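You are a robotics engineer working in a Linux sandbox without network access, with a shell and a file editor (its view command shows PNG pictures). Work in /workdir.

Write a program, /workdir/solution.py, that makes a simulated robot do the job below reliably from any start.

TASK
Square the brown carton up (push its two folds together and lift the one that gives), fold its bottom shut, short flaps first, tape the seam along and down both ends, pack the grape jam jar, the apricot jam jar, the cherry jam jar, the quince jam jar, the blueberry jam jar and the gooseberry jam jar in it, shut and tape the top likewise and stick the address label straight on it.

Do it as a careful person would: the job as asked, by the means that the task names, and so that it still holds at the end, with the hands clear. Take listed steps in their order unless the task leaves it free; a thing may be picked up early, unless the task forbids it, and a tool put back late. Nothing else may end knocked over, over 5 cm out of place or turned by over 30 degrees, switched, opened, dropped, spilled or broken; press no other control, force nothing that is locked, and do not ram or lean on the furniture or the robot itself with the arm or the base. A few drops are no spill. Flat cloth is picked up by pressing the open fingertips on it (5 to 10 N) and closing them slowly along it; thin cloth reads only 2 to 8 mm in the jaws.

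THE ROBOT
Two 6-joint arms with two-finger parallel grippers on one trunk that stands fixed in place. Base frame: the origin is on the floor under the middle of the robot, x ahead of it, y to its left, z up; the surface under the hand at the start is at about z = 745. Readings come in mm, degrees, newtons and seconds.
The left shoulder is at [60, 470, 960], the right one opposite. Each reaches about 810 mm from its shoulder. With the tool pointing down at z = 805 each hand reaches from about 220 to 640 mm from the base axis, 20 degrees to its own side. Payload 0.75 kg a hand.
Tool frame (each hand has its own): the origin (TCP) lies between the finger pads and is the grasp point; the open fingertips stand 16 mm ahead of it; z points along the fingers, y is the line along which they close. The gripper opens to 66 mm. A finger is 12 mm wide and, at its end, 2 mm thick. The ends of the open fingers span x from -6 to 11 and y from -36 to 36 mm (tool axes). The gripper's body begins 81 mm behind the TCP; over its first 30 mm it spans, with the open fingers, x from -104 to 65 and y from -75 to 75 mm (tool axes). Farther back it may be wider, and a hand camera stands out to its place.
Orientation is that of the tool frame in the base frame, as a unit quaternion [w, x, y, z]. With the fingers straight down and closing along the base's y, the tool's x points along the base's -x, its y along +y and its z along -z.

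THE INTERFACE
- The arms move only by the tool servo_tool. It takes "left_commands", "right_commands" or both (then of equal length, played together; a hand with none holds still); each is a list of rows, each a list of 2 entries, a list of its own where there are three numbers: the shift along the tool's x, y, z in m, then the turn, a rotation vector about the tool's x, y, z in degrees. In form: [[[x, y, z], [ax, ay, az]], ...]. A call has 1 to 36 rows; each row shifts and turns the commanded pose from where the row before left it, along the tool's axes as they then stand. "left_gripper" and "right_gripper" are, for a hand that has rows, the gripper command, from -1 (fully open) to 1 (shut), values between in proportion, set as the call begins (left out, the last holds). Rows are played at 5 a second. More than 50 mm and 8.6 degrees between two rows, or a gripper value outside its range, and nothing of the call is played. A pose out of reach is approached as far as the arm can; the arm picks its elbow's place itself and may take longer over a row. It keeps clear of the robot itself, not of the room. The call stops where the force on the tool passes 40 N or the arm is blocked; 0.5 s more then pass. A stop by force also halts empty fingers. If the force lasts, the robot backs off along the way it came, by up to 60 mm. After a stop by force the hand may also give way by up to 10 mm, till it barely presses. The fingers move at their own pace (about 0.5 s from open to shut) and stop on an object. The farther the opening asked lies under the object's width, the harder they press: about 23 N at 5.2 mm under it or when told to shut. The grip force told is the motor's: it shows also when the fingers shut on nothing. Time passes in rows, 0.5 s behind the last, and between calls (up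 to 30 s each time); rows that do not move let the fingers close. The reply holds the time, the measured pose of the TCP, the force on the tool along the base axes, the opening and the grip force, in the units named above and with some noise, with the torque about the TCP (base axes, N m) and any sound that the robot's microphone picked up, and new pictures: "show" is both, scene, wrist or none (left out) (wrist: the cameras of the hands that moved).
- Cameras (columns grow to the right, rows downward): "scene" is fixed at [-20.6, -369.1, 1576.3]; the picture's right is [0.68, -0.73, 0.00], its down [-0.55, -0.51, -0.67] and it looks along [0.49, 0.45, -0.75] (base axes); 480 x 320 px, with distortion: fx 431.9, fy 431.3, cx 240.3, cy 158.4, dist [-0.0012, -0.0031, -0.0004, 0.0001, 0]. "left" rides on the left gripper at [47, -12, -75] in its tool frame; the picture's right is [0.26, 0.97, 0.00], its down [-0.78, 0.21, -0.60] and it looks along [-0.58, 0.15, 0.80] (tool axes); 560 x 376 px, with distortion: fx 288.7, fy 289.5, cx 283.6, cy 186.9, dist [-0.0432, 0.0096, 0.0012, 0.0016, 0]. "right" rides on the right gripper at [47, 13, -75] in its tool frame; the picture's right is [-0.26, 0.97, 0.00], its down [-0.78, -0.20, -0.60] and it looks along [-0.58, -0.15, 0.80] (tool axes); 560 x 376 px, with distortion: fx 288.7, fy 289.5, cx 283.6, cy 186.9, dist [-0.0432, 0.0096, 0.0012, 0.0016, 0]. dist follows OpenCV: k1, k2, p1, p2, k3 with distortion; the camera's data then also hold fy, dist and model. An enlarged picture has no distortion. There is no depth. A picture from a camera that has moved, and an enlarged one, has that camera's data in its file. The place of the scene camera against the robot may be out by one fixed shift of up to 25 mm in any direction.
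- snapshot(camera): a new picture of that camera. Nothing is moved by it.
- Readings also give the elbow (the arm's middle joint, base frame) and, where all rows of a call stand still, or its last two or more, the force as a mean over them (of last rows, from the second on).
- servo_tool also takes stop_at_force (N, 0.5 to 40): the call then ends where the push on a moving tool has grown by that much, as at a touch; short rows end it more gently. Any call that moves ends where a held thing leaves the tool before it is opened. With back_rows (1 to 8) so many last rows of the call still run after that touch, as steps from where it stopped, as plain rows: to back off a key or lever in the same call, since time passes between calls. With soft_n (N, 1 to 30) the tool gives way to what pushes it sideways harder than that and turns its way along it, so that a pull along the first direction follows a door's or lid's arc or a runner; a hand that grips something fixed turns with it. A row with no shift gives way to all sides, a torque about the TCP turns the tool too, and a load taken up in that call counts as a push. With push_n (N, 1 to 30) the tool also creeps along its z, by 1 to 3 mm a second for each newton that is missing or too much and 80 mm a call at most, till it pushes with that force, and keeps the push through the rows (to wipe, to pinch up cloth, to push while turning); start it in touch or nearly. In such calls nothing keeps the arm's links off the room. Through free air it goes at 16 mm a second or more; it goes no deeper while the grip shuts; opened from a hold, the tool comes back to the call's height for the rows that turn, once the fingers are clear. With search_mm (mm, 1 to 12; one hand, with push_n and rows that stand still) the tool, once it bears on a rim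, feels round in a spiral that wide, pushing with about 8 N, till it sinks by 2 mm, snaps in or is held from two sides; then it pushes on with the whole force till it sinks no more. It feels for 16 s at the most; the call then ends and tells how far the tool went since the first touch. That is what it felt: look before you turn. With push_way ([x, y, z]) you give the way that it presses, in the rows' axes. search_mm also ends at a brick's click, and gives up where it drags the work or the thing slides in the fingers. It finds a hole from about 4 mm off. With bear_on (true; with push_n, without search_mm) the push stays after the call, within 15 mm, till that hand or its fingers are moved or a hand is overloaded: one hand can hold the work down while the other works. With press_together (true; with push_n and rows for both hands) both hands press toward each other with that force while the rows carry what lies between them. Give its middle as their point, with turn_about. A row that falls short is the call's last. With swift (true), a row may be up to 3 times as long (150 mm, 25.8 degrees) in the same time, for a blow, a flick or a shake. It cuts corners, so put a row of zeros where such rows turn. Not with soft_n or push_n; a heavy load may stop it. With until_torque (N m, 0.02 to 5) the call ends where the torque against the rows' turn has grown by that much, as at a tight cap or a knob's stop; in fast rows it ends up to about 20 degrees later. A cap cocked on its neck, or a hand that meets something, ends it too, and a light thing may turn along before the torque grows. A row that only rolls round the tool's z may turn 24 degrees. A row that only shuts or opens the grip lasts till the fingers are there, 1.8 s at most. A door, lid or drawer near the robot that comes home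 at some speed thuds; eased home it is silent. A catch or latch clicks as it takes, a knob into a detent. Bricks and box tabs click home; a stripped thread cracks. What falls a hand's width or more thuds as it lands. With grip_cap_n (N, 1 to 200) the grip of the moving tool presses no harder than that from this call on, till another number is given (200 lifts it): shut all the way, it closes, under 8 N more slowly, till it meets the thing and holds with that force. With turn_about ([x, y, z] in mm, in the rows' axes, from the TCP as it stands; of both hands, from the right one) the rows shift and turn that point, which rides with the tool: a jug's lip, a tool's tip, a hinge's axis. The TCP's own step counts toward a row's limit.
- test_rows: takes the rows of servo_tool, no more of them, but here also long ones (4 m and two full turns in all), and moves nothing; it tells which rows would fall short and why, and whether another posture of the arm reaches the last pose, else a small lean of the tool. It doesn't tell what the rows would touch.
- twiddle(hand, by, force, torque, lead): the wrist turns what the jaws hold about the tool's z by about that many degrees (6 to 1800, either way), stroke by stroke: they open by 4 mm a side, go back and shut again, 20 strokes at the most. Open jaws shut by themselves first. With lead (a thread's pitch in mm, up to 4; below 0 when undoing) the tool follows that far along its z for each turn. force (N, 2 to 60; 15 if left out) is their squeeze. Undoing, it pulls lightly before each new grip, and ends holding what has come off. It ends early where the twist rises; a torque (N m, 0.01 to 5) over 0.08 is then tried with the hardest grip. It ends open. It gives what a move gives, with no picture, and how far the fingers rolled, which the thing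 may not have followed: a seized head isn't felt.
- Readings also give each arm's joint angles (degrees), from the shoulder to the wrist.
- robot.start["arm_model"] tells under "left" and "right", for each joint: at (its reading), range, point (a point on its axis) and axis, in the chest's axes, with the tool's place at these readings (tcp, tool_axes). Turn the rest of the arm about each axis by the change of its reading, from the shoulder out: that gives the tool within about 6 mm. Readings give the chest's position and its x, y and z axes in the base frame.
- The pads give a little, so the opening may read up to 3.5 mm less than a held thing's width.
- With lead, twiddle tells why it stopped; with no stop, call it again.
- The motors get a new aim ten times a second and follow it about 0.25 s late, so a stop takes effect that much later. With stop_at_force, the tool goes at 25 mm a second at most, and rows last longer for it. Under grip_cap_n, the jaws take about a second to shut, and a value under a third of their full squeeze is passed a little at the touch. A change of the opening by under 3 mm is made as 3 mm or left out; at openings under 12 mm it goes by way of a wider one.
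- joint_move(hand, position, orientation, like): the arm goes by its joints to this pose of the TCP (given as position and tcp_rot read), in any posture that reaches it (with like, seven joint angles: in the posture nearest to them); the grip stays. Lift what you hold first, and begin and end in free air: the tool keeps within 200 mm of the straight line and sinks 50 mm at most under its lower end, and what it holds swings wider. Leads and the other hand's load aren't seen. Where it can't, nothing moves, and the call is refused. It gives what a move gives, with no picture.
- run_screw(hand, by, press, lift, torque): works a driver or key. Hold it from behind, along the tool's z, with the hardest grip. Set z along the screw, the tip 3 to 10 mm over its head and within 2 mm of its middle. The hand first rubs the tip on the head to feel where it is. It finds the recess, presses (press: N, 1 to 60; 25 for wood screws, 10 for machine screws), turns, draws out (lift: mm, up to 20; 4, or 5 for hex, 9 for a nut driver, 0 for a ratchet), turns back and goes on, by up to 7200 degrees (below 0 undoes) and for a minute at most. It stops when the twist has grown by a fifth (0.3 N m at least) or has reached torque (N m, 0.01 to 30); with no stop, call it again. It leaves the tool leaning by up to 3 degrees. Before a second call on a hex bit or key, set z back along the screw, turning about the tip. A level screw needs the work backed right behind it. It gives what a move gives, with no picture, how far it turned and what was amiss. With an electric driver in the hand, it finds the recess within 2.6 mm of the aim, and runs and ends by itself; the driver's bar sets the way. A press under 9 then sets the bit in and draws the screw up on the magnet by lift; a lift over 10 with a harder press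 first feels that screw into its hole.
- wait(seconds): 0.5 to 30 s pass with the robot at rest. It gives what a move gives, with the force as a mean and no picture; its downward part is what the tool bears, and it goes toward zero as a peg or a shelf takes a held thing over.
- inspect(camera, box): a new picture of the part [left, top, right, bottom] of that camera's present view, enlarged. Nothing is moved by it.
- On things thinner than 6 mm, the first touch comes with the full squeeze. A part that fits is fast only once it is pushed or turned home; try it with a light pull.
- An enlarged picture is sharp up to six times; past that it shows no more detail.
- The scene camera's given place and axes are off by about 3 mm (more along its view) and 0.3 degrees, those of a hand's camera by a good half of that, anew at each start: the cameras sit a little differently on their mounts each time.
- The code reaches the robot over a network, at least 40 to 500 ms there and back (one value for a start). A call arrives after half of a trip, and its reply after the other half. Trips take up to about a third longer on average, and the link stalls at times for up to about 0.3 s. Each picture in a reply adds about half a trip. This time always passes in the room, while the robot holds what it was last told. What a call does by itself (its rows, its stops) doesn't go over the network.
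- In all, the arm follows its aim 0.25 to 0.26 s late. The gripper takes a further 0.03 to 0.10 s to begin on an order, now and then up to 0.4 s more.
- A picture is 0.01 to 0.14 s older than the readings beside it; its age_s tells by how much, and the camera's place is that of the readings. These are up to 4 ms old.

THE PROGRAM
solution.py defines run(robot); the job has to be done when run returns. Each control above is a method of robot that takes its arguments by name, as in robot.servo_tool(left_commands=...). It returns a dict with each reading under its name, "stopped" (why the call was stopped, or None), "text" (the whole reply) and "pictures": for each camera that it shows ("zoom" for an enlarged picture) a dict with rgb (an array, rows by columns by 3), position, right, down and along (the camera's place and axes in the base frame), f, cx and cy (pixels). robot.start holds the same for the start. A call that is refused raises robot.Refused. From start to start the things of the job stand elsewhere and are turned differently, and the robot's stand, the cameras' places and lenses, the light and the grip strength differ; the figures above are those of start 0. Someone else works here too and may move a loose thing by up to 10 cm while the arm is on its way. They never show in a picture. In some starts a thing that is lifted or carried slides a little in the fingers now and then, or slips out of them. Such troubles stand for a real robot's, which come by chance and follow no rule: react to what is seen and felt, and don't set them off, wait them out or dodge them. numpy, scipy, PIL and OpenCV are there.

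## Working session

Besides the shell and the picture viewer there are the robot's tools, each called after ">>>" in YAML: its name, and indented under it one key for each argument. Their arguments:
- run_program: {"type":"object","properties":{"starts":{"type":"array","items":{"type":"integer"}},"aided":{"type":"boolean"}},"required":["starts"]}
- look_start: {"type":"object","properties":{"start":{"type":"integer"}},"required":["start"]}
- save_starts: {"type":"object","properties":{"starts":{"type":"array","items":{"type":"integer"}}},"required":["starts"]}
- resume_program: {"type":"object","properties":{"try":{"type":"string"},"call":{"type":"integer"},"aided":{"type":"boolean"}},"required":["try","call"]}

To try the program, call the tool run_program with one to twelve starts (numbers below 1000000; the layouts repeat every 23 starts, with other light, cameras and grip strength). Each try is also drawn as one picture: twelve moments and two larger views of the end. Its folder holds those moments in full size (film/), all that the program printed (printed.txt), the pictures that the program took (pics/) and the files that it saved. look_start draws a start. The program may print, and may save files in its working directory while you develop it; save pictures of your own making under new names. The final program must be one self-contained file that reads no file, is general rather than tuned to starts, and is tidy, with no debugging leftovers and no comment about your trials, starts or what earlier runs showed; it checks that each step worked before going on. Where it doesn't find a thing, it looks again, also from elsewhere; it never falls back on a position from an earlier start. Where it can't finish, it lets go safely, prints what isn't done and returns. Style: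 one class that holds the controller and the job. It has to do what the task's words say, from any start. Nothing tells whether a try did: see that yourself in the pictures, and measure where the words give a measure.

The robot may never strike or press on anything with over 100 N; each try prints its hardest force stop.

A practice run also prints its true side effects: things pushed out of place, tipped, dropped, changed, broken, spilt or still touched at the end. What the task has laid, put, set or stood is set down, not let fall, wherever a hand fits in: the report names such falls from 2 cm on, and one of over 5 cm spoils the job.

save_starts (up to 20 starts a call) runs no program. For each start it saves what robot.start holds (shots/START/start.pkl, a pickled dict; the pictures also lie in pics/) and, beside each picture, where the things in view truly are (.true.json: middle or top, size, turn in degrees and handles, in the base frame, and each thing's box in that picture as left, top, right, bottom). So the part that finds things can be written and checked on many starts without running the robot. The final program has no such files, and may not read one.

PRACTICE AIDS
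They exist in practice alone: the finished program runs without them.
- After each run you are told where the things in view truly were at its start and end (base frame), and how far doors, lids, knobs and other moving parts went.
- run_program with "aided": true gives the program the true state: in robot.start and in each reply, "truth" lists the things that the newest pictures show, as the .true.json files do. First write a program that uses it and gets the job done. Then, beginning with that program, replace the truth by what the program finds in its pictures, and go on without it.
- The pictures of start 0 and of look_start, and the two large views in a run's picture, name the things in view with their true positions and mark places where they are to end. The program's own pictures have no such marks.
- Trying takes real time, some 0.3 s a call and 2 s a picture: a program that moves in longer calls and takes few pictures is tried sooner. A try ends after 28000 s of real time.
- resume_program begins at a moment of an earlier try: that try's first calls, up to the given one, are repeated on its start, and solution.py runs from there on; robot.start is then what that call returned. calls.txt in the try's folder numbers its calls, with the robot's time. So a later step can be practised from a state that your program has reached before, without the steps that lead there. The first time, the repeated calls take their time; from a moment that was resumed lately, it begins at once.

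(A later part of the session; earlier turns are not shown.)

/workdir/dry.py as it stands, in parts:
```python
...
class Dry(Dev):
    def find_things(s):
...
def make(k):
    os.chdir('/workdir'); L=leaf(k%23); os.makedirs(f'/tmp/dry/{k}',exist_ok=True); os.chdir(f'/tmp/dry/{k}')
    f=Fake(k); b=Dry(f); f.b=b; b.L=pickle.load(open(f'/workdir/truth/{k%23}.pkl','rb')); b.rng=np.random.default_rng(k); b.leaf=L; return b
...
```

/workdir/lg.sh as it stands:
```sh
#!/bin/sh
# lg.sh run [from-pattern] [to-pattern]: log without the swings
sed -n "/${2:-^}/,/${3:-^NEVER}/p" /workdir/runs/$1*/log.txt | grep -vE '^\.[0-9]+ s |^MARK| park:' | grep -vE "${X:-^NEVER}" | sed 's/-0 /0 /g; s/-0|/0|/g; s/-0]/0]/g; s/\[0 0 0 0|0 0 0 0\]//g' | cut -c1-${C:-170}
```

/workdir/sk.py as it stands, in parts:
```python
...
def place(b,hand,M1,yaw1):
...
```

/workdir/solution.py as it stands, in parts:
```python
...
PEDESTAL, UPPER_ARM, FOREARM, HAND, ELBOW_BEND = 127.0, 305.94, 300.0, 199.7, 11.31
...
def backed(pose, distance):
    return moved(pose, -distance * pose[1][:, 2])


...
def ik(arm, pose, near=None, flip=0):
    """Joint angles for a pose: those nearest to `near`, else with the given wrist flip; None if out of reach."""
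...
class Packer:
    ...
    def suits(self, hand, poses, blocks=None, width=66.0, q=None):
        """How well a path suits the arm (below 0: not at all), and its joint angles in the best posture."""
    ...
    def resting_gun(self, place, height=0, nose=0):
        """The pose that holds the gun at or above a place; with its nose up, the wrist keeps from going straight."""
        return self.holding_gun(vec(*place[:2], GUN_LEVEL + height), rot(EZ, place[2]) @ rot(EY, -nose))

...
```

```bash
cd /workdir && X='^\.see|^calib' C=170 ./lg.sh 126_start189 255 272; echo; X='^\.see|^calib' C=190 ./lg.sh 126_start212 243 253; echo; X='^\.see|^calib' C=170 ./lg.sh 126_start202 140 190;  sed -n '/^    def retrace/,$p' p5_job.py
```

```text
.255 p shut_flaps:1838 |l [320 6 931] e[1.6 0.2 -0.1] F[0 -2 14] w66
.256 p shut_flaps:1842 |r [278 -69 1014] e[0.5 -0.8 -0.6] F[1 1 0] w0
  BOX 338 -10 y-36.1 r0 k92.4 [90 90 90 90|1 3 1 0] 0.85/184
SWERVE (-13, -3) 2
TROUBLE take_gun:1886/go:1186 the right arm finds no free way call 265
.266 p let_go:2292 |r [275 -534 831] e[3 -0.2 1.2] F[4 0 0] w66
.267 p draw_off:2282 |r [272 -533 835] e[29.3 -4.7 -62.8] F[4 -2 0] w66 TEXT 1264.2] right hand out of reach, approached as far as the arm can: row 1 (row 1: the arm can'
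TROUBLE take_gun:1886/go:1186 the right arm finds no free way call 277
.278 p let_go:2292 |r [275 -534 830] e[2.7 -1.1 1 ] F[4 -2 1] w66
.279 p draw_off:2282 |r [272 -533 835] e[29.1 -5.1 -62.9] F[5 -2 0] w66 TEXT 1264.0] right hand out of reach, approached as far as the arm can: row 1 (row 1: the arm can'

  BOX 364 -90 y-3.0 r90 k4.8  0.78/227
== 1 squaring the carton up
GOAL [367.4 -10.2   5. ] 4
WAY 378 15 [([364.0, -34.0, 13.0], (90, 32, 66)), ([367.0, -10.0, 5.0], (90, -70, -104))]
.conf 352 -89 y-3.7 r90 k4.8  0.59/58
.49 p slide:1508 |l [340 51 762] e[0.9 1.7 0.5] F[0 2 1] w66 |r [290 -227 762] e[-1.2 -1.4 0.5] F[-2 -3 0] w66
.50 p slide:1509 |l [335 40 762] e[-3.4 1.6 0.4] F[-3 12 1] w66 |r [293 -218 762] e[1.3 -3.8 0.3] F[-4 -12 4] w66
.51 p slide:1510 |l [303 85 762] e[-0.4 2 0.5] F[-1 8 2] w66 |r [330 -177 762] e[2.2 -2.9 0.7] F[0 -8 2] w66
.52 p slide:1511 |l [301 91 762] e[-0.7 -1.3 0.4] F[1 0 0] w66 |r [331 -180 762] e[0.4 3.2 1 ] F[3 4 0] w66
.53 p slide:1512 |l [301 100 810] e[0.7 0.4 -1.5] F[2 -4 -3] w66 |r [331 -192 808] e[-0.8 -1.6 -3.8] F[1 1 -2] w66
  BOX 375 -34 y13.8 r90 k1.3  0.76/239
GOAL [367.4 -10.2   5. ] 4
WAY 68 4 [([367.0, -10.0, 5.0], (90, -70, -70))]
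.conf 374 -33 y13.1 r90 k1.5  0.71/46
.64 p slide:1508 |l [408 118 762] e[-1.3 0.5 0.4] F[-3 3 0] w66 |r [476 -153 762] e[-0.2 -1.3 0.8] F[2 1 -2] w66
.65 p slide:1509 |l [409 110 764] e[-3.4 2.8 2.3] F[-8 12 3] w66 |r [474 -143 762] e[0.8 -1.4 1 ] F[3 -6 0] w66
.66 p slide:1510 |l [424 121 763] e[-1.5 -2.5 1.6] F[2 4 2] w66 |r [451 -138 762] e[2.4 -7.1 1 ] F[-1 -10 2] w66
.67 p slide:1511 |l [424 131 762] e[-1.3 -2 0.6] F[4 -6 0] w66 |r [449 -141 762] e[-0.4 -0.1 0.9] F[-1 -2 0] w66
.68 p slide:1512 |l [425 138 810] e[0.5 -1.7 -1.7] F[5 -3 -1] w66 |r [449 -150 810] e[-1.1 -1.8 -1.5] F[-1 0 -2] w66
  BOX 366 -14 y5.3 r90 k2.8  0.72/247
GOAL [367.4 -10.2   5. ] 4
PIN 1 (-95, 36, 10, 1)
.conf 371 -13 y5.0 r90 k2.8  0.81/82
.78 p open_up:1526 |r [283 -166 767] e[-1 -0.4 -0.1] F[1 1 -2] w0
.79 p open_up:1527 |r [283 -165 759] e[-1.3 0.1 7.1] F[-5 -9 17] w0
table 0.1
.80 p open_up:1530 |r [283 -158 766] e[-0.5 -0.1 1.2] F[-3 -1 0] w0
.81 p settle:1047 |r [283 -159 765] e[0.3 -0.6 -0.1] F[0 0 -1] w0
.82 p open_up:1532 |r [284 -145 763] e[2.2 -2.5 4.2] F[-7 -11 10] w0
landed 3.2
.83 p open_up:1534 |r [284 -145 763] e[2.2 -2.6 1.2] F[-1 -4 7] w0
.conf 371 -9 y4.5 r90 k2.8  0.80/47
.85 p open_up:1536 |l [524 -11 770] e[0.2 -0.5 1.3] F[-6 4 1] w66
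.86 p open_up:1537 |l [511 -16 769] e[-2.4 -4.4 0.8] F[4 0 -1] w66
.87 p open_up:1538 |l [508 -14 795] e[-3 -1.9 -2.4] F[3 1 -3] w66
.88 p open_up:1540 |r [283 -141 761] e[1.3 -0.9 1.4] F[1 -3 6] w0
.89 p open_up:1541 |l [507 -13 795] e[-3.8 -1.8 -3.1] F[8 4 -3] w66 |r [282 -140 760] e[0.7 0 1 ] F[-8 -1 17] w0
.90 p open_up:1542 |l [496 -16 828] e[-1 -3 2.1] F[17 -3 -1] w66
.91 p open_up:1544 |l [351 -38 900] e[-26.7 -15.7 2 ] F[8 -5 3] w66
.92 p open_up:1546 |l [514 -13 850] e[0.8 -1.6 1.1] F[5 -3 0] w66
.93 p open_up:1547 |r [284 -169 789] e[0.4 -0.7 0 ] F[2 0 -2] w0
  BOX 352 -13 y5.6 r90 k36.2 [-2 4 -6 -1|-2 0 1 0] 0.69/301
STAND [365.  -60.   57.2] 7
.conf 353 -12 y5.8 r90 k36.9 [-1 3 -4 -1|-2 0 1 0] 0.70/239
.103 p carry:1578 |r [334 -92 845] e[-1.2 -1 -0.1] F[-2 -2 -2] w66
.104 p pinch:1569 |r [336 -92 845] e[0.6 -0.8 0.3] F[-1 -3 1] w7
.105 p carry:1581 |r [316 -58 957] e[-0.9 0 -1.8] F[4 9 0] w2
.106 p carry:1583 |r [304 -50 953] e[-0.5 0.9 7.5] F[-2 -3 3] w2
.107 p carry:1584 |r [305 -49 954] e[-0.3 1.6 6.1] F[-3 -2 3] w2
.108 p carry:1586 |r [305 -49 954] e[0.5 2.3 6 ] F[-1 0 3] w30
.109 p carry:1587 |r [285 -65 1021] e[-0.4 -2.1 -0.3] F[-2 -5 -2] w30
  BOX 380 -62 y56.8 r0 k47.0 [-2 0 -1 0|2 1 0 1] 0.84/427
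.conf 380 -59 y57.6 r0 k46.1 [0 -1 -2 -1|2 1 0 0] 0.87/195
.118 p square_up:1623 |l [418 93 887] e[-1.2 -1.6 -1.1] F[-4 3 -2] w60 |r [340 -217 889] e[-0.7 0.6 0.9] F[-2 1 0] w60
.119 p square_up:1624 |l [419 91 889] e[0 -0.4 0.4] F[-4 2 0] w26 |r [340 -214 888] e[-1.7 0.5 -0.5] F[-2 1 -2] w26
.120 p square_up:1625 |l [421 107 889] e[-0.4 -0.8 0.5] F[2 -2 -1] w26 |r [338 -230 888] e[0 0.1 -0.3] F[-2 -1 1] w26
.121 p square_up:1626 |l [421 106 890] e[-1.2 -0.9 1.2] F[-2 1 0] w14 |r [338 -230 888] e[0 0.3 -0.1] F[-2 0 0] w14
.122 p square_up:1627 |l [421 101 888] e[1.6 2.6 -0.3] F[-4 5 0] w12 |r [343 -225 889] e[2.3 -3.2 0.2] F[2 -2 0] w14
.123 p square_up:1628 |l [407 50 888] e[2.5 0.9 -0.4] F[4 -1 -1] w13 |r [355 -173 888] e[-0.4 -1.1 -0.4] F[-5 -3 -1] w13
.125 p square_up:1631 |l [424 113 889] e[-0.5 -0.3 0.3] F[1 -1 0] w13 |r [335 -237 889] e[-1.1 -0.7 0.6] F[-1 1 -2] w13
  BOX 430 -32 y35.6 r0 k57.8 [0 0 2 0|1 1 2 1] 0.83/779
TURN right [365.  -50.   48.7] [35, 0, 0, 0, 0, 1] 25
.conf 430 -33 y35.6 r0 k57.6 [-1 0 1 1|0 1 1 0] 0.79/265
.143 p carry:1578 |r [438 -102 945] e[0.3 0 3.4] F[2 2 1] w66
.144 p pinch:1569 |r [438 -102 945] e[0.3 0 3.3] F[1 1 1] w2
.145 p carry:1581 |r [387 -117 956] e[-0.2 -1.8 -3.3] F[-4 -4 -6] w2
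.146 p carry:1583 |r [398 -125 945] e[0.5 -0.4 0.1] F[-5 -5 -3] w2
.147 p carry:1584 |r [398 -124 945] e[1 -0.3 0.2] F[1 0 -2] w2
.148 p carry:1586 |r [398 -125 945] e[0.3 -0.7 0.4] F[-4 -3 -1] w30
.149 p carry:1587 |r [406 -133 1024] e[0 -1.8 0.2] F[-4 -4 -3] w30
  BOX 369 -54 y53.8 r0 k49.3 [-3 1 -1 0|2 1 -1 0] 0.83/414
.conf 369 -51 y54.6 r0 k48.6 [-2 -1 -2 -2|1 1 -1 0] 0.88/194
.158 p square_up:1623 |l [414 101 889] e[0.3 0.8 1 ] F[-3 2 0] w60 |r [321 -207 887] e[-3.4 0.6 -1 ] F[-2 0 -2] w60
.159 p square_up:1624 |l [413 98 891] e[0.1 0.6 2.5] F[-4 3 2] w26 |r [322 -206 888] e[-2.5 -0.6 -0.4] F[-2 -1 -2] w26
.160 p square_up:1625 |l [415 112 888] e[-1.4 -0.1 -0.6] F[-5 2 -1] w26 |r [322 -219 889] e[-0.3 0.2 0.6] F[0 0 1] w26
.161 p square_up:1626 |l [416 112 888] e[-0.4 -0.1 -0.9] F[0 1 -2] w14 |r [321 -219 889] e[-0.6 0.6 1.1] F[-2 0 2] w14
.162 p square_up:1627 |l [415 104 890] e[1 1 1.3] F[-2 2 0] w14 |r [324 -212 887] e[-0.1 -1.4 -1.5] F[-2 -2 -2] w14
.163 p square_up:1628 |l [401 58 889] e[4.2 2.4 0.3] F[5 -2 -2] w14 |r [342 -166 887] e[0.7 -3 -1 ] F[0 -3 0] w14
.165 p square_up:1631 |l [419 118 888] e[-1 -0.9 -0.1] F[5 -2 -2] w14 |r [318 -228 889] e[-0.5 -0.7 0.2] F[4 1 -3] w14
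  BOX 367 -54 y44.5 r0 k74.7 [-4 -1 2 -2|0 3 2 0] 0.90/418
.conf 369 -52 y44.1 r0 k74.4 [-2 -1 -1 -3|0 2 1 0] 0.89/171
.178 p square_up:1623 |l [406 92 889] e[-1.2 1.1 1.1] F[-4 2 0] w60 |r [325 -199 888] e[-1.5 -0.1 0.1] F[-1 0 -2] w60
.179 p square_up:1624 |l [406 89 889] e[-1.3 0.1 1 ] F[-2 0 -2] w27 |r [325 -195 888] e[-2.2 0.7 -0.3] F[-3 0 -1] w26
.180 p square_up:1625 |l [405 90 889] e[-2 0.1 0.8] F[-2 1 0] w27 |r [325 -197 888] e[-1.7 0.7 -0.6] F[-1 1 -1] w26
.181 p square_up:1626 |l [406 90 889] e[-1.7 0 1 ] F[-2 1 -1] w27 |r [325 -197 888] e[-1.7 0.7 -0.6] F[-1 2 -1] w26
.182 p square_up:1627 |l [405 82 888] e[0.1 0.2 0 ] F[-2 1 -2] w27 |r [328 -190 887] e[-0.7 -1.2 -1 ] F[-1 -1 -3] w26
.183 p square_up:1628 |l [395 27 889] e[15.3 10.1 0.7] F[6 2 -1] w26 |r [355 -128 887] e[0.8 -4.6 -1.7] F[-4 -6 2] w26
.185 p square_up:1631 |l [413 111 887] e[-0.1 0.3 -1.1] F[-2 1 -2] w26 |r [320 -218 889] e[-1.1 0.2 0.9] F[-1 1 0] w26
  BOX 373 -56 y32.3 r0 k97.3 [-4 1 2 -2|0 2 2 -1] 0.90/377
TURN right [345. -25. -39.] [35, 0, 0, 0, 0, 1] 45
.conf 373 -56 y30.9 r0 k97.6 [-3 0 3 -1|-1 2 2 0] 0.86/302
.196 p carry:1578 |r [420 -112 943] e[-0.8 -2.1 1 ] F[-4 -4 -3] w66
.197 p pinch:1569 |r [420 -112 943] e[-0.7 -1.8 1.1] F[1 1 1] w2
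.198 p carry:1581 |r [309 -89 958] e[-1.2 -3.2 -0.4] F[-4 -6 -4] w2
.199 p carry:1583 |r [301 -97 943] e[-0.5 0 -1.5] F[5 8 0] w2
.200 p carry:1584 |r [301 -98 943] e[-0.6 -0.2 -1.6] F[5 7 0] w2
.201 p carry:1586 |r [302 -99 943] e[-0.2 -1.6 -1.5] F[0 1 -2] w30
.202 p carry:1587 |r [295 -106 1026] e[0 -0.2 2.2] F[-2 -2 -2] w30
  BOX 353 -34 y-39.2 r0 k89.7 [-1 -1 -1 -1|1 3 0 0] 0.85/400
TURN right [350. -15. -38.] [35, 0, 0, 0, 0, 1] 54
.conf 353 -33 y-39.3 r0 k89.9 [-2 0 -1 -1|1 3 1 0] 0.87/235
.210 p carry:1578 |r [311 -92 944] e[0.7 -0.3 2.3] F[-1 0 0] w66
.211 p pinch:1569 |r [311 -92 944] e[0.6 -0.1 2.3] F[0 0 0] w2
.212 p carry:1581 |r [306 -72 958] e[-3.2 -0.5 -0.5] F[-1 0 -2] w2
.213 p carry:1583 |r [300 -83 944] e[-0.1 -0.2 -0.4] F[5 6 0] w2
.214 p carry:1584 |r [300 -83 944] e[-0.1 -0.3 -0.4] F[4 6 -1] w2
.215 p carry:1586 |r [301 -82 945] e[0.2 0.4 -0.2] F[4 6 -1] w30
.216 p carry:1587 |r [293 -94 1023] e[-0.7 -2 -0.8] F[-2 -3 -3] w30
  BOX 349 -19 y-38.2 r0 k89.9 [1 0 -2 -3|2 4 -1 -2] 0.84/402
== 2 shutting and taping its bottom
  BOX 349 -20 y-38.2 r0 k90.0 [1 1 -3 -4|2 4 -1 -2] 0.86/398
ROLL ('right', 0, 0, 1) 3
.conf 348 -19 y-38.6 r0 k89.8 [2 1 -3 -3|2 4 -1 -2] 0.84/305
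.226 p roll_flap:1719 |r [431 -80 946] e[1.1 0.6 -2.9] F[6 5 -1] w44
.227 p pinch:1569 |r [431 -80 946] e[0.6 0.9 -2.8] F[5 7 0] w2
.228 p roll_flap:1721 |r [407 -63 935] e[-0.1 -1.2 -0.1] F[-7 -16 0] w2
.229 p roll_flap:1723 |r [419 -71 943] e[1.2 -0.6 -2 ] F[-3 -3 0] w2
.230 p roll_flap:1724 |r [418 -72 945] e[0.7 -0.9 0 ] F[-4 -4 -2] w30
.231 p roll_flap:1725 |r [397 -54 1012] e[1 0.2 -3.1] F[10 16 5] w30
  BOX 349 -23 y-38.3 r0 k89.3 [1 23 -2 -3|2 4 -1 -1] 0.83/425
ROLL ('right', 0, 10, -1) 2
.conf 349 -22 y-38.7 r0 k89.5 [0 23 -2 -2|2 4 -1 -1] 0.82/305
.239 p roll_flap:1719 |r [268 44 951] e[1 2.8 1.7] F[4 12 2] w44
.240 p pinch:1569 |r [268 44 951] e[0.3 2.4 1.7] F[5 12 2] w2
.241 p roll_flap:1721 |r [293 21 938] e[-0.1 0.2 2 ] F[-4 -2 3] w2
.242 p roll_flap:1723 |r [282 29 948] e[-0.5 0.1 2.5] F[-1 0 0] w2
.243 p roll_flap:1724 |r [281 29 948] e[-1 -0.5 2.5] F[-4 -8 -1] w30
.244 p roll_flap:1725 |r [294 3 1012] e[0.2 0.3 -2.3] F[0 1 -1] w30
  BOX 349 -23 y-36.8 r0 k87.7 [0 22 -1 23|2 3 0 0] 0.83/442
TROUBLE crease_short_flaps:1742/go:1181/swing:1083/check:982 stopped (right hand): the arm was blocked (hand on the other arm); the commanded pose is now the measured one call 250
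.251 p let_go:2292 |l [269 11 983] e[-0.4 0.4 2 ] F[1 0 -6] w66
.252 p draw_off:2282 |l [254 23 1024] e[-4.1 4.9 -33 ] F[2 -1 -28] w66
.253 p let_go:2292 |r [334 -9 1130] e[-9.5 5.6 42.6] F[-2 1 14] w66
.348 p draw_off:2282 |r [243 -530 911] e[0.7 -0.4 2.6] F[1 2 -1] w66
  BOX 342 -15 y-36.3 r0 k92.5 [90 90 90 90|0 2 1 0] 0.67/402
  BOX 342 -15 y-36.9 r0 k92.1 [51 87 54 88|0 3 4 0] 0.79/481
.356 p shut_flaps:1818 |r [272 -87 986] e[0.4 1.6 0.6] F[3 5 0] w0
.357 p shut_flaps:1819 |r [311 -36 955] e[0.2 -0.4 1.7] F[-1 -3 -1] w0
.358 p shut_flaps:1821 |r [348 -60 929] e[-14.1 9.1 1 ] F[-4 2 8] w0
.360 p shut_flaps:1836 |l [351 38 1038] e[1.5 0.7 8.5] F[0 1 4] w66
.361 p shut_flaps:1837 |l [323 2 955] e[0.3 -0.3 2.5] F[1 -4 0] w66
.362 p shut_flaps:1838 |l [323 1 931] e[0.7 -0.5 0.4] F[1 0 13] w66
.363 p shut_flaps:1842 |r [284 -75 1014] e[1.5 -1.5 -1 ] F[0 0 -1] w0
  BOX 371 -40 y-35.2 r0 k91.5 [90 90 90 90|0 3 4 0] 0.86/172
SWERVE (-15, -6) 2
TROUBLE take_gun:1886/go:1186 the right arm finds no free way call 372
.373 p let_go:2292 |r [276 -534 830] e[2.1 0.3 0.8] F[5 -1 0] w66
.374 p draw_off:2282 |r [274 -535 835] e[29 -5.7 -63.2] F[6 -2 0] w66 TEXT 1264.9] right hand out of reach, approached as far as the arm can: row 1 (row 1: the arm can't take that pose from 
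TROUBLE draw_off:2282/move:1017/play:1013/check:982 the right hand fell short call 374
.375 p let_go:2292 |r [275 -536 836] e[0.6 -0.7 1.2] F[0 2 0] w66
.376 p draw_off:2282 |r [274 -535 840] e[29.1 -5.1 -62.6] F[3 -2 -1] w66 TEXT 1263.2] right hand out of reach, approached as far as the arm can: row 1 (row 1: the arm can't take that pose fr
TROUBLE draw_off:2282/move:1017/play:1013/check:982 the right hand fell short call 376
.377 p let_go:2292 |r [274 -536 841] e[-0.1 -0.6 0.6] F[0 2 0] w66
.378 p draw_off:2282 |r [246 -532 912] e[1.3 -2.3 4.1] F[0 2 3] w66
TROUBLE take_gun:1886/go:1186 the right arm finds no free way call 384
EXC persist:2306/wrapped:2495/close_end:2041/tape_end:2046/persist:2309/note_trouble:2458 KeyError('enough')

  BOX 372 20 y10.8 r90 k1.4  0.81/256
== 1 squaring the carton up
GOAL [367.4  49.8   5. ] 9
WAY 68 3 [([367.0, 50.0, 5.0], (90, 66, 100))]
.conf 373 21 y10.8 r90 k1.5  0.76/74
.49 p slide:1508 |l [280 145 763] e[-0.7 1.3 1.6] F[-3 4 1] w66 |r [300 -135 762] e[0.6 -0.2 1 ] F[1 2 0] w66
.50 p slide:1509 |l [281 132 763] e[-2.2 -0.9 1.7] F[-5 8 1] w66 |r [296 -122 763] e[-1.4 1.9 1.8] F[1 -5 0] w66
.51 p slide:1510 |l [291 167 763] e[0.5 -3.9 1.7] F[3 1 4] w66 |r [281 -87 763] e[1.7 -1.3 2.1] F[-1 -9 1] w66
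.52 p slide:1511 |l [289 182 761] e[-0.5 0.7 -0.5] F[-1 0 -2] w66 |r [281 -97 762] e[0.8 -0.5 0.1] F[-1 -1 0] w66
.53 p slide:1512 |l [288 190 809] e[-0.6 1.7 -2.2] F[2 -1 -4] w66 |r [281 -105 812] e[0.2 -1.7 0.1] F[-1 1 0] w66
  BOX 354 48 y4.8 r90 k36.9 [-3 -2 -5 -2|-2 0 1 -1] 0.77/327
STAND [360.   55.   74.9] 7
.conf 354 48 y4.8 r90 k36.9 [0 2 -5 -2|-2 -1 1 -1] 0.79/245
.90 p carry:1578 |r [336 -30 847] e[0.9 -0.9 0.3] F[0 0 0] w66
.91 p pinch:1569 |r [336 -30 848] e[0.5 0 1.4] F[-1 -2 0] w3
.92 p carry:1581 |r [315 43 968] e[2.9 1.3 8.9] F[4 13 10] w2
.93 p carry:1583 |r [310 42 967] e[10.9 -3 21.9] F[2 1 14] w2
.94 p carry:1584 |r [300 44 971] e[0.9 -1.1 8.9] F[-2 -6 1] w2
.95 p carry:1586 |r [301 45 971] e[1.5 0.4 9.1] F[1 1 3] w30
.96 p carry:1587 |r [284 28 1020] e[0.7 0 -1.6] F[1 1 -2] w30
  BOX 340 61 y87.0 r0 k45.0 [-1 -2 -4 2|0 2 2 0] 0.86/451
.conf 341 64 y87.6 r0 k45.1 [-1 -1 -4 0|0 2 1 0] 0.84/197
.105 p square_up:1623 |l [296 216 889] e[-1.4 -0.2 0.5] F[-1 1 -2] w60 |r [381 -95 889] e[-0.1 -0.2 0.2] F[-2 -2 -1] w60
.106 p square_up:1624 |l [297 213 888] e[-1.5 -0.1 -0.3] F[-3 0 -1] w26 |r [382 -93 890] e[0.8 -1.1 1.1] F[2 0 -1] w26
.107 p square_up:1625 |l [293 230 888] e[0.2 0.4 -0.2] F[1 0 0] w26 |r [386 -108 889] e[-0.5 0.2 0.9] F[0 0 -1] w26
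.108 p square_up:1626 |l [293 230 888] e[0.5 0.4 -0.3] F[1 0 0] w13 |r [386 -108 889] e[-0.5 0.2 1 ] F[0 0 -1] w13
.109 p square_up:1627 |l [295 223 888] e[0.2 1.6 -0.6] F[-2 3 1] w13 |r [386 -103 888] e[1.7 -3.2 -0.2] F[-2 -1 -2] w13
.110 p square_up:1628 |l [307 171 887] e[0.1 2.3 -1.2] F[-2 4 -1] w13 |r [378 -53 889] e[4.7 -5.1 0.2] F[-7 -7 -2] w13
.112 p square_up:1631 |l [291 235 887] e[-1.6 -0.3 -1.1] F[-1 -1 -4] w12 |r [387 -113 889] e[-0.3 0.7 0.3] F[1 1 -1] w13
  BOX 344 61 y74.6 r0 k75.8 [0 -4 -4 3|0 2 2 0] 0.88/409
.conf 345 61 y75.2 r0 k74.9 [-1 0 -5 2|0 1 2 0] 0.89/180
.125 p square_up:1623 |l [305 206 888] e[-0.2 0.5 -0.4] F[-2 0 0] w60 |r [384 -85 890] e[1.4 -1.2 1.5] F[-2 -1 0] w60
.126 p square_up:1624 |l [305 203 887] e[-1.2 0.4 -1.4] F[0 1 -2] w26 |r [382 -81 890] e[0.9 -0.5 1.3] F[-3 -2 0] w26
.127 p square_up:1625 |l [306 205 888] e[0.6 0 -0.9] F[4 0 -3] w26 |r [382 -82 890] e[-0.3 0.7 1.1] F[2 0 0] w26
.128 p square_up:1626 |l [306 205 888] e[0.5 0 -0.8] F[3 0 -4] w26 |r [382 -82 890] e[-0.2 0.7 1.1] F[0 0 -1] w26
.129 p square_up:1627 |l [307 197 888] e[-1 0.8 -0.8] F[-3 2 -1] w26 |r [381 -75 890] e[1.7 -1.5 1.1] F[1 0 -1] w26
.130 p square_up:1628 |l [322 136 885] e[2.9 7.4 -3.7] F[-4 4 -3] w26 |r [378 -15 888] e[9.6 -8.9 -0.8] F[-6 -9 -1] w26
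.132 p square_up:1631 |l [300 224 888] e[-0.8 -1.2 0 ] F[2 -2 -3] w25 |r [388 -102 889] e[0.7 0.3 0.4] F[5 2 -2] w26
  BOX 349 59 y62.6 r0 k98.4 [0 -4 -5 4|3 1 0 1] 0.87/423
TURN left [335.   10.  144.5] [35, 2, 40, 15, 0, -1] 44
.conf 349 60 y62.4 r0 k98.8 [0 2 -5 1|2 1 1 1] 0.81/325
.143 p carry:1578 |l [300 119 944] e[0.2 0.3 1.4] F[2 -1 0] w66
.144 p pinch:1569 |l [300 119 944] e[0.3 0.4 1.4] F[2 -2 0] w2
.145 p carry:1581 |l [271 -28 960] e[1.1 0.2 1.1] F[2 -4 0] w2
.146 p carry:1583 |l [262 -39 945] e[0.3 1.1 0.1] F[-2 7 -4] w2
.147 p carry:1584 |l [262 -39 945] e[0.3 0.9 0.3] F[-1 6 -2] w2
.148 p carry:1586 |l [262 -39 946] e[0.7 0.8 0.8] F[-1 4 -2] w30
.149 p carry:1587 |l [239 -35 1020] e[0.6 1.3 -1.6] F[-1 11 -6] w30
  BOX 334 -2 y145.2 r0 k89.5 [0 1 91 -1|1 2 2 0] 0.82/432
SHOVE [ 0.8 11.5  0.  -0.7] (1, 0) 4
.conf 337 3 y-34.9 r0 k88.5 [94 -1 0 0|2 0 1 2] 0.76/104
.161 p clasp:1644 |l [258 48 904] e[0.6 0.6 -0.2] F[0 3 -1] w66 |r [408 -56 903] e[1 0.1 -0.6] F[6 5 0] w66
.162 p clasp:1644 |l [265 45 905] e[0.4 1.9 0.9] F[-5 5 3] w66 |r [399 -51 905] e[-1.5 0.4 0.8] F[-1 -7 -2] w66
.163 p clasp:1644 |l [265 53 905] e[-0.5 -2.4 1.1] F[-3 -3 2] w66 |r [401 -41 904] e[0.4 -0.4 0.5] F[17 7 2] w66
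.164 p clasp:1644 |l [262 60 903] e[0.6 1.2 -0.5] F[0 2 -1] w66 |r [406 -44 904] e[1.6 -0.8 0 ] F[4 2 0] w66
.165 p clasp:1644 |l [239 76 945] e[2 0.1 0.7] F[2 -5 1] w66 |r [430 -61 945] e[0.6 0 1.2] F[5 4 0] w66
  BOX 334 14 y-36.7 r0 k88.8 [88 -1 -2 2|2 0 1 2] 0.83/408
== 2 shutting and taping its bottom
  BOX 334 15 y-36.7 r0 k88.6 [88 -1 -2 2|2 0 1 2] 0.83/409
ROLL ('left', 15, -20, 1) -3
.conf 322 -33 y-23.5 r0 k82.7 [92 0 -1 2|2 0 1 2] 0.80/292
TROUBLE crease_short_flaps:1733/roll_flap:1718/confirm:1373/check_place:1365 the carton isn't where it was call 178
.179 p let_go:2292 |l [319 70 920] e[-1.7 1.1 3.7] F[-6 4 3] w66
.180 p draw_off:2282 |l [337 121 940] e[0.5 -0.7 -0.2] F[3 -2 -2] w66
.181 p let_go:2292 |r [289 -296 1132] e[1.4 -0.5 -0.1] F[3 2 2] w66
.182 p draw_off:2282 |r [291 -310 1205] e[-0.4 0.4 -1.1] F[1 2 0] w66
    def retrace(self, hand, poses):
        """Bring what the hand holds back along the way that it came."""
        poses = line(poses[0], poses, 10)
        here = np.argmin([np.linalg.norm(p - self.aim(hand)[0]) for p, _ in poses])
        self.move(hand, *poses[here::-1], push=0 * EZ)

    def draw_off(self, hand):
        ways = [moved(backed(self.aim(hand), back), up * EZ) for back, up in ((55, 22), (0, 55), (35, 0))]
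        way, value = best(ways, lambda way: self.suits(hand, [self.aim(hand), way], [], q=self.q[hand])[0], -4)
        if value > -12:
            self.move(hand, way, step=12)

    def let_go(self, *hands):
        """Put back what the hands hold, open them, and draw them off the work."""
        for hand in hands or HANDS:
            if hand in self.way_back:
                with suppress(RuntimeError):
                    self.shift(hand, 15 * EZ, push=0 * EZ)
                self.way_back[hand]()
                self.release(hand)
            self.grip(hand, self.last[hand + "_gripper_width"] + 25, push=0 * EZ)
            self.draw_off(hand)

    def recover(self):
        self.let_go()
        if "unseen" not in self.things:
            self.find_carton()

    def persist(self, step, recover, tries=7):
        """Do a step; after trouble, recover and try it again."""
        for attempt in range(tries):
            try:
                if attempt:
                    recover()
                return step()
            except (RuntimeError, self.robot.Refused) as trouble:
                print("Trouble:", trouble)
                self.note_trouble(trouble)
        raise RuntimeError("it failed too often")

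    def steps(self):
        return [("finding the things", self.find_things),
                ("squaring the carton up", self.set_up),
                ("shutting and taping its bottom", partial(self.close_end, True)),
                ("turning it over", self.turn_over),
                *[(f"packing the {name} jam jar", partial(self.pack, name)) for name in JARS],
                ("shutting and taping its top", partial(self.close_end, False)),
                ("sticking the label on", self.label)]

    def work(self):
        steps = self.steps()
        with suppress(RuntimeError):
            while steps:
                self.persist(steps[0][1], self.recover)
                steps.pop(0)
        for ending in [self.let_go] * bool(steps) + [partial(self.park, hand) for hand in HANDS]:
            with suppress(RuntimeError, self.robot.Refused):
                ending()
        self.undone += [name for name, _ in steps]
        print("Not done: " + "; ".join(self.undone) if self.undone else "The parcel is done.")


def run(robot):
    Packer(robot).work()
```

```bash
cd /workdir && grep -m1 "TEXT" runs/126_start189/log.txt | cut -c1-420; grep -E "^\.26[2-6] " runs/126_start189/log.txt | cut -c1-120; cat > t56.py <<'E'
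from solution import *
import dry,pickle
for k in range(23):
    s=dry.make(k); s.find_things(); place=s.places['tape gun']; pose=s.resting_gun(place); o=f'{k} {place.round()}'
    v,A=s.suits('right',[backed(pose,70),pose],[])
    for P in (backed(pose,70),pose,s.resting_gun(place,30),s.resting_gun(place,70,18)):
        q=ik(s.arm['right'],P,A[0]); o+=' | %s d%.0f'%(q[[1,2,4]].round(),np.linalg.norm(P[0]-HAND*P[1][:,2]-s.arm['right'][1]))
    if A[0][2]>150: print(o,round(v))
E
python3 t56.py
```

```text
.267 p draw_off:2282 |r [272 -533 835] e[29.3 -4.7 -62.8] F[4 -2 0] w66 TEXT 1264.2] right hand out of reach, approached as far as the arm can: row 1 (row 1: the arm can't take that pose from this posture; short by 6.0 mm and 0.0 degrees) right joints allow a turn about the tool's z of: [70.0, -40.0] chest position: [-0.4, -0.1, 960.1
.262 s take_gun:1886 |r [289 -605 887] e[2.6 0.8 1.2] F[7 -1 0] w66
.263 s take_gun:1886 |r [289 -587 851] e[3 -1 1.4] F[6 -3 1] w66
.264 s take_gun:1886 |r [282 -556 836] e[3.4 -1.7 1.3] F[6 -3 0] w66
.265 s take_gun:1886 |r [274 -535 830] e[2.4 -1.2 1 ] F[5 -2 -2] w66
.266 p let_go:2292 |r [275 -534 831] e[3 -0.2 1.2] F[4 0 0] w66
0 [ 286. -465.  -11.] | [-10. 166. -15.] d131 | [ 16. 159. -30.] d167 | [  6. 160. -20.] d165 | [ -4. 168. -38.] d122 10
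1 [ 317. -453.    6.] | [ -5. 161. -10.] d158 | [ 17. 154. -25.] d196 | [  8. 154. -16.] d194 | [ -1. 163. -34.] d149 0
2 [ 307. -485.   -8.] | [ -7. 163. -11.] d148 | [ 17. 156. -26.] d186 | [  7. 156. -18.] d184 | [ -2. 165. -35.] d139 2
3 [ 320. -548.    3.] | [ -2. 157. -17.] d181 | [ 18. 150. -24.] d214 | [ 10. 150. -18.] d213 | [  2. 158. -36.] d173 15
4 [ 266. -426.   -7.] | [-11. 168. -20.] d122 | [ 16. 162. -32.] d155 | [  4. 162. -23.] d152 | [ -5. 170. -41.] d114 8
5 [ 251. -512.   -1.] | [-16. 172. -15.] d101 | [ 16. 165. -35.] d136 | [  3. 166. -23.] d133 | [ -8. 174. -39.] d92 0
6 [ 310. -334.    0.] | [  1. 152. -22.] d203 | [ 19. 146. -24.] d233 | [ 12. 146. -20.] d231 | [  5. 153. -39.] d196 24
7 [ 325. -427.    4.] | [ -4. 159. -10.] d169 | [ 18. 151. -23.] d207 | [  9. 152. -15.] d205 | [  1. 161. -34.] d160 0
8 [ 281. -417.  -20.] | [ -6. 162. -28.] d155 | [ 17. 157. -30.] d180 | [  7. 157. -25.] d177 | [ -1. 163. -44.] d149 21
9 [ 267. -476.   16.] | [-12. 169. -19.] d117 | [ 16. 163. -33.] d150 | [  4. 163. -23.] d147 | [ -6. 171. -40.] d109 6
10 [ 253. -396.   -5.] | [-11. 167. -24.] d126 | [ 16. 162. -32.] d154 | [  4. 162. -24.] d152 | [ -4. 169. -43.] d119 9
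11 [ 306. -456.    7.] | [ -7. 163. -11.] d147 | [ 17. 156. -27.] d185 | [  7. 156. -18.] d183 | [ -2. 165. -35.] d138 1
12 [ 309. -481.   11.] | [ -6. 162. -15.] d154 | [ 17. 155. -26.] d190 | [  8. 155. -18.] d188 | [ -1. 163. -36.] d146 9
13 [ 307. -561.   -6.] | [ -4. 159. -14.] d169 | [ 18. 152. -24.] d205 | [  9. 152. -17.] d203 | [  1. 161. -35.] d161 9
14 [ 300. -548.  -17.] | [ -6. 162. -10.] d153 | [ 17. 155. -26.] d191 | [  8. 155. -17.] d189 | [ -1. 164. -35.] d144 0
15 [ 264. -548.   -3.] | [-10. 167. -19.] d128 | [ 16. 161. -31.] d161 | [  5. 161. -22.] d159 | [ -4. 169. -40.] d120 10
16 [ 308. -428.  -11.] | [ -5. 160. -19.] d163 | [ 17. 154. -26.] d195 | [  8. 154. -20.] d193 | [  0. 162. -38.] d155 17
18 [ 256. -455.    7.] | [-17. 173. -10.] d99 | [ 16. 165. -35.] d135 | [  3. 166. -23.] d133 | [ -9. 175. -38.] d88 -1
19 [ 336. -399.    0.] | [ -1. 155. -14.] d190 | [ 19. 148. -22.] d225 | [ 11. 148. -15.] d224 | [  3. 156. -34.] d181 7
20 [ 336. -487.    5.] | [ -2. 157. -11.] d178 | [ 18. 150. -22.] d215 | [ 10. 150. -15.] d214 | [  2. 159. -33.] d170 2
21 [ 314. -476.  -10.] | [ -6. 161. -12.] d156 | [ 17. 154. -25.] d193 | [  8. 154. -17.] d191 | [ -1. 163. -35.] d148 4
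22 [ 312. -514.  -17.] | [ -5. 161. -11.] d157 | [ 17. 154. -25.] d194 | [  8. 154. -17.] d193 | [ -1. 163. -35.] d148 3
```

```bash
cd /workdir && ls && wc -l p*.py dev2.py && ls runs | tail -15
```

```text
__pycache__
bak
cal.pkl
cal10.py
cal11.py
cal12.py
cal8.py
cal9.py
chk.py
chk2.py
core.py
des.py
dev.py
dev2.py
dry.py
drysum.sh
e1.py
e10.py
e2.py
e3.py
e4.py
e5.py
e6.py
e7.py
e8.py
e9.py
ed.py
fin.py
final.py
gun.py
lay.py
lg.sh
m1.py
m2.py
m3.py
m4.py
mk.sh
mksurv.py
mktruth.py
mont.py
old
p1_geo.py
p2_img.py
p2b_fit.py
p3_ctl.py
p4_vis.py
p5_job.py
pics
probe.py
runs
savecal.py
shots
show.sh
sk.py
sm.sh
solution.py
st.py
start0
surv
t1.py
t10.py
t11.py
t12.py
t13.py
t14.py
t15.py
t16.py
t17.py
t18.py
t19.py
t2.py
t20.py
t21.py
t22.py
t23.py
t24.py
t25.py
t26.py
t3.py
t30.py
t31.py
t32.py
t33.py
t4.py
t40.py
t41.py
t42.py
t43.py
t44.py
t45.py
t46.py
t47.py
t48.py
t49.py
t5.py
t50.py
t51.py
t52.py
t53.py
t54.py
t55.py
t56.py
t6.py
t7.py
t8.py
t9.py
tp.sh
truth
v
vt.py
   536 p1_geo.py
    91 p2_img.py
   275 p2b_fit.py
   296 p3_ctl.py
   181 p4_vis.py
   956 p5_job.py
    18 probe.py
   167 dev2.py
  2520 total
125_start143
125_start166
125_start97
126_start184
126_start185
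126_start186
126_start189
126_start190
126_start192
126_start194
126_start199
126_start200
126_start202
126_start206
126_start212
```

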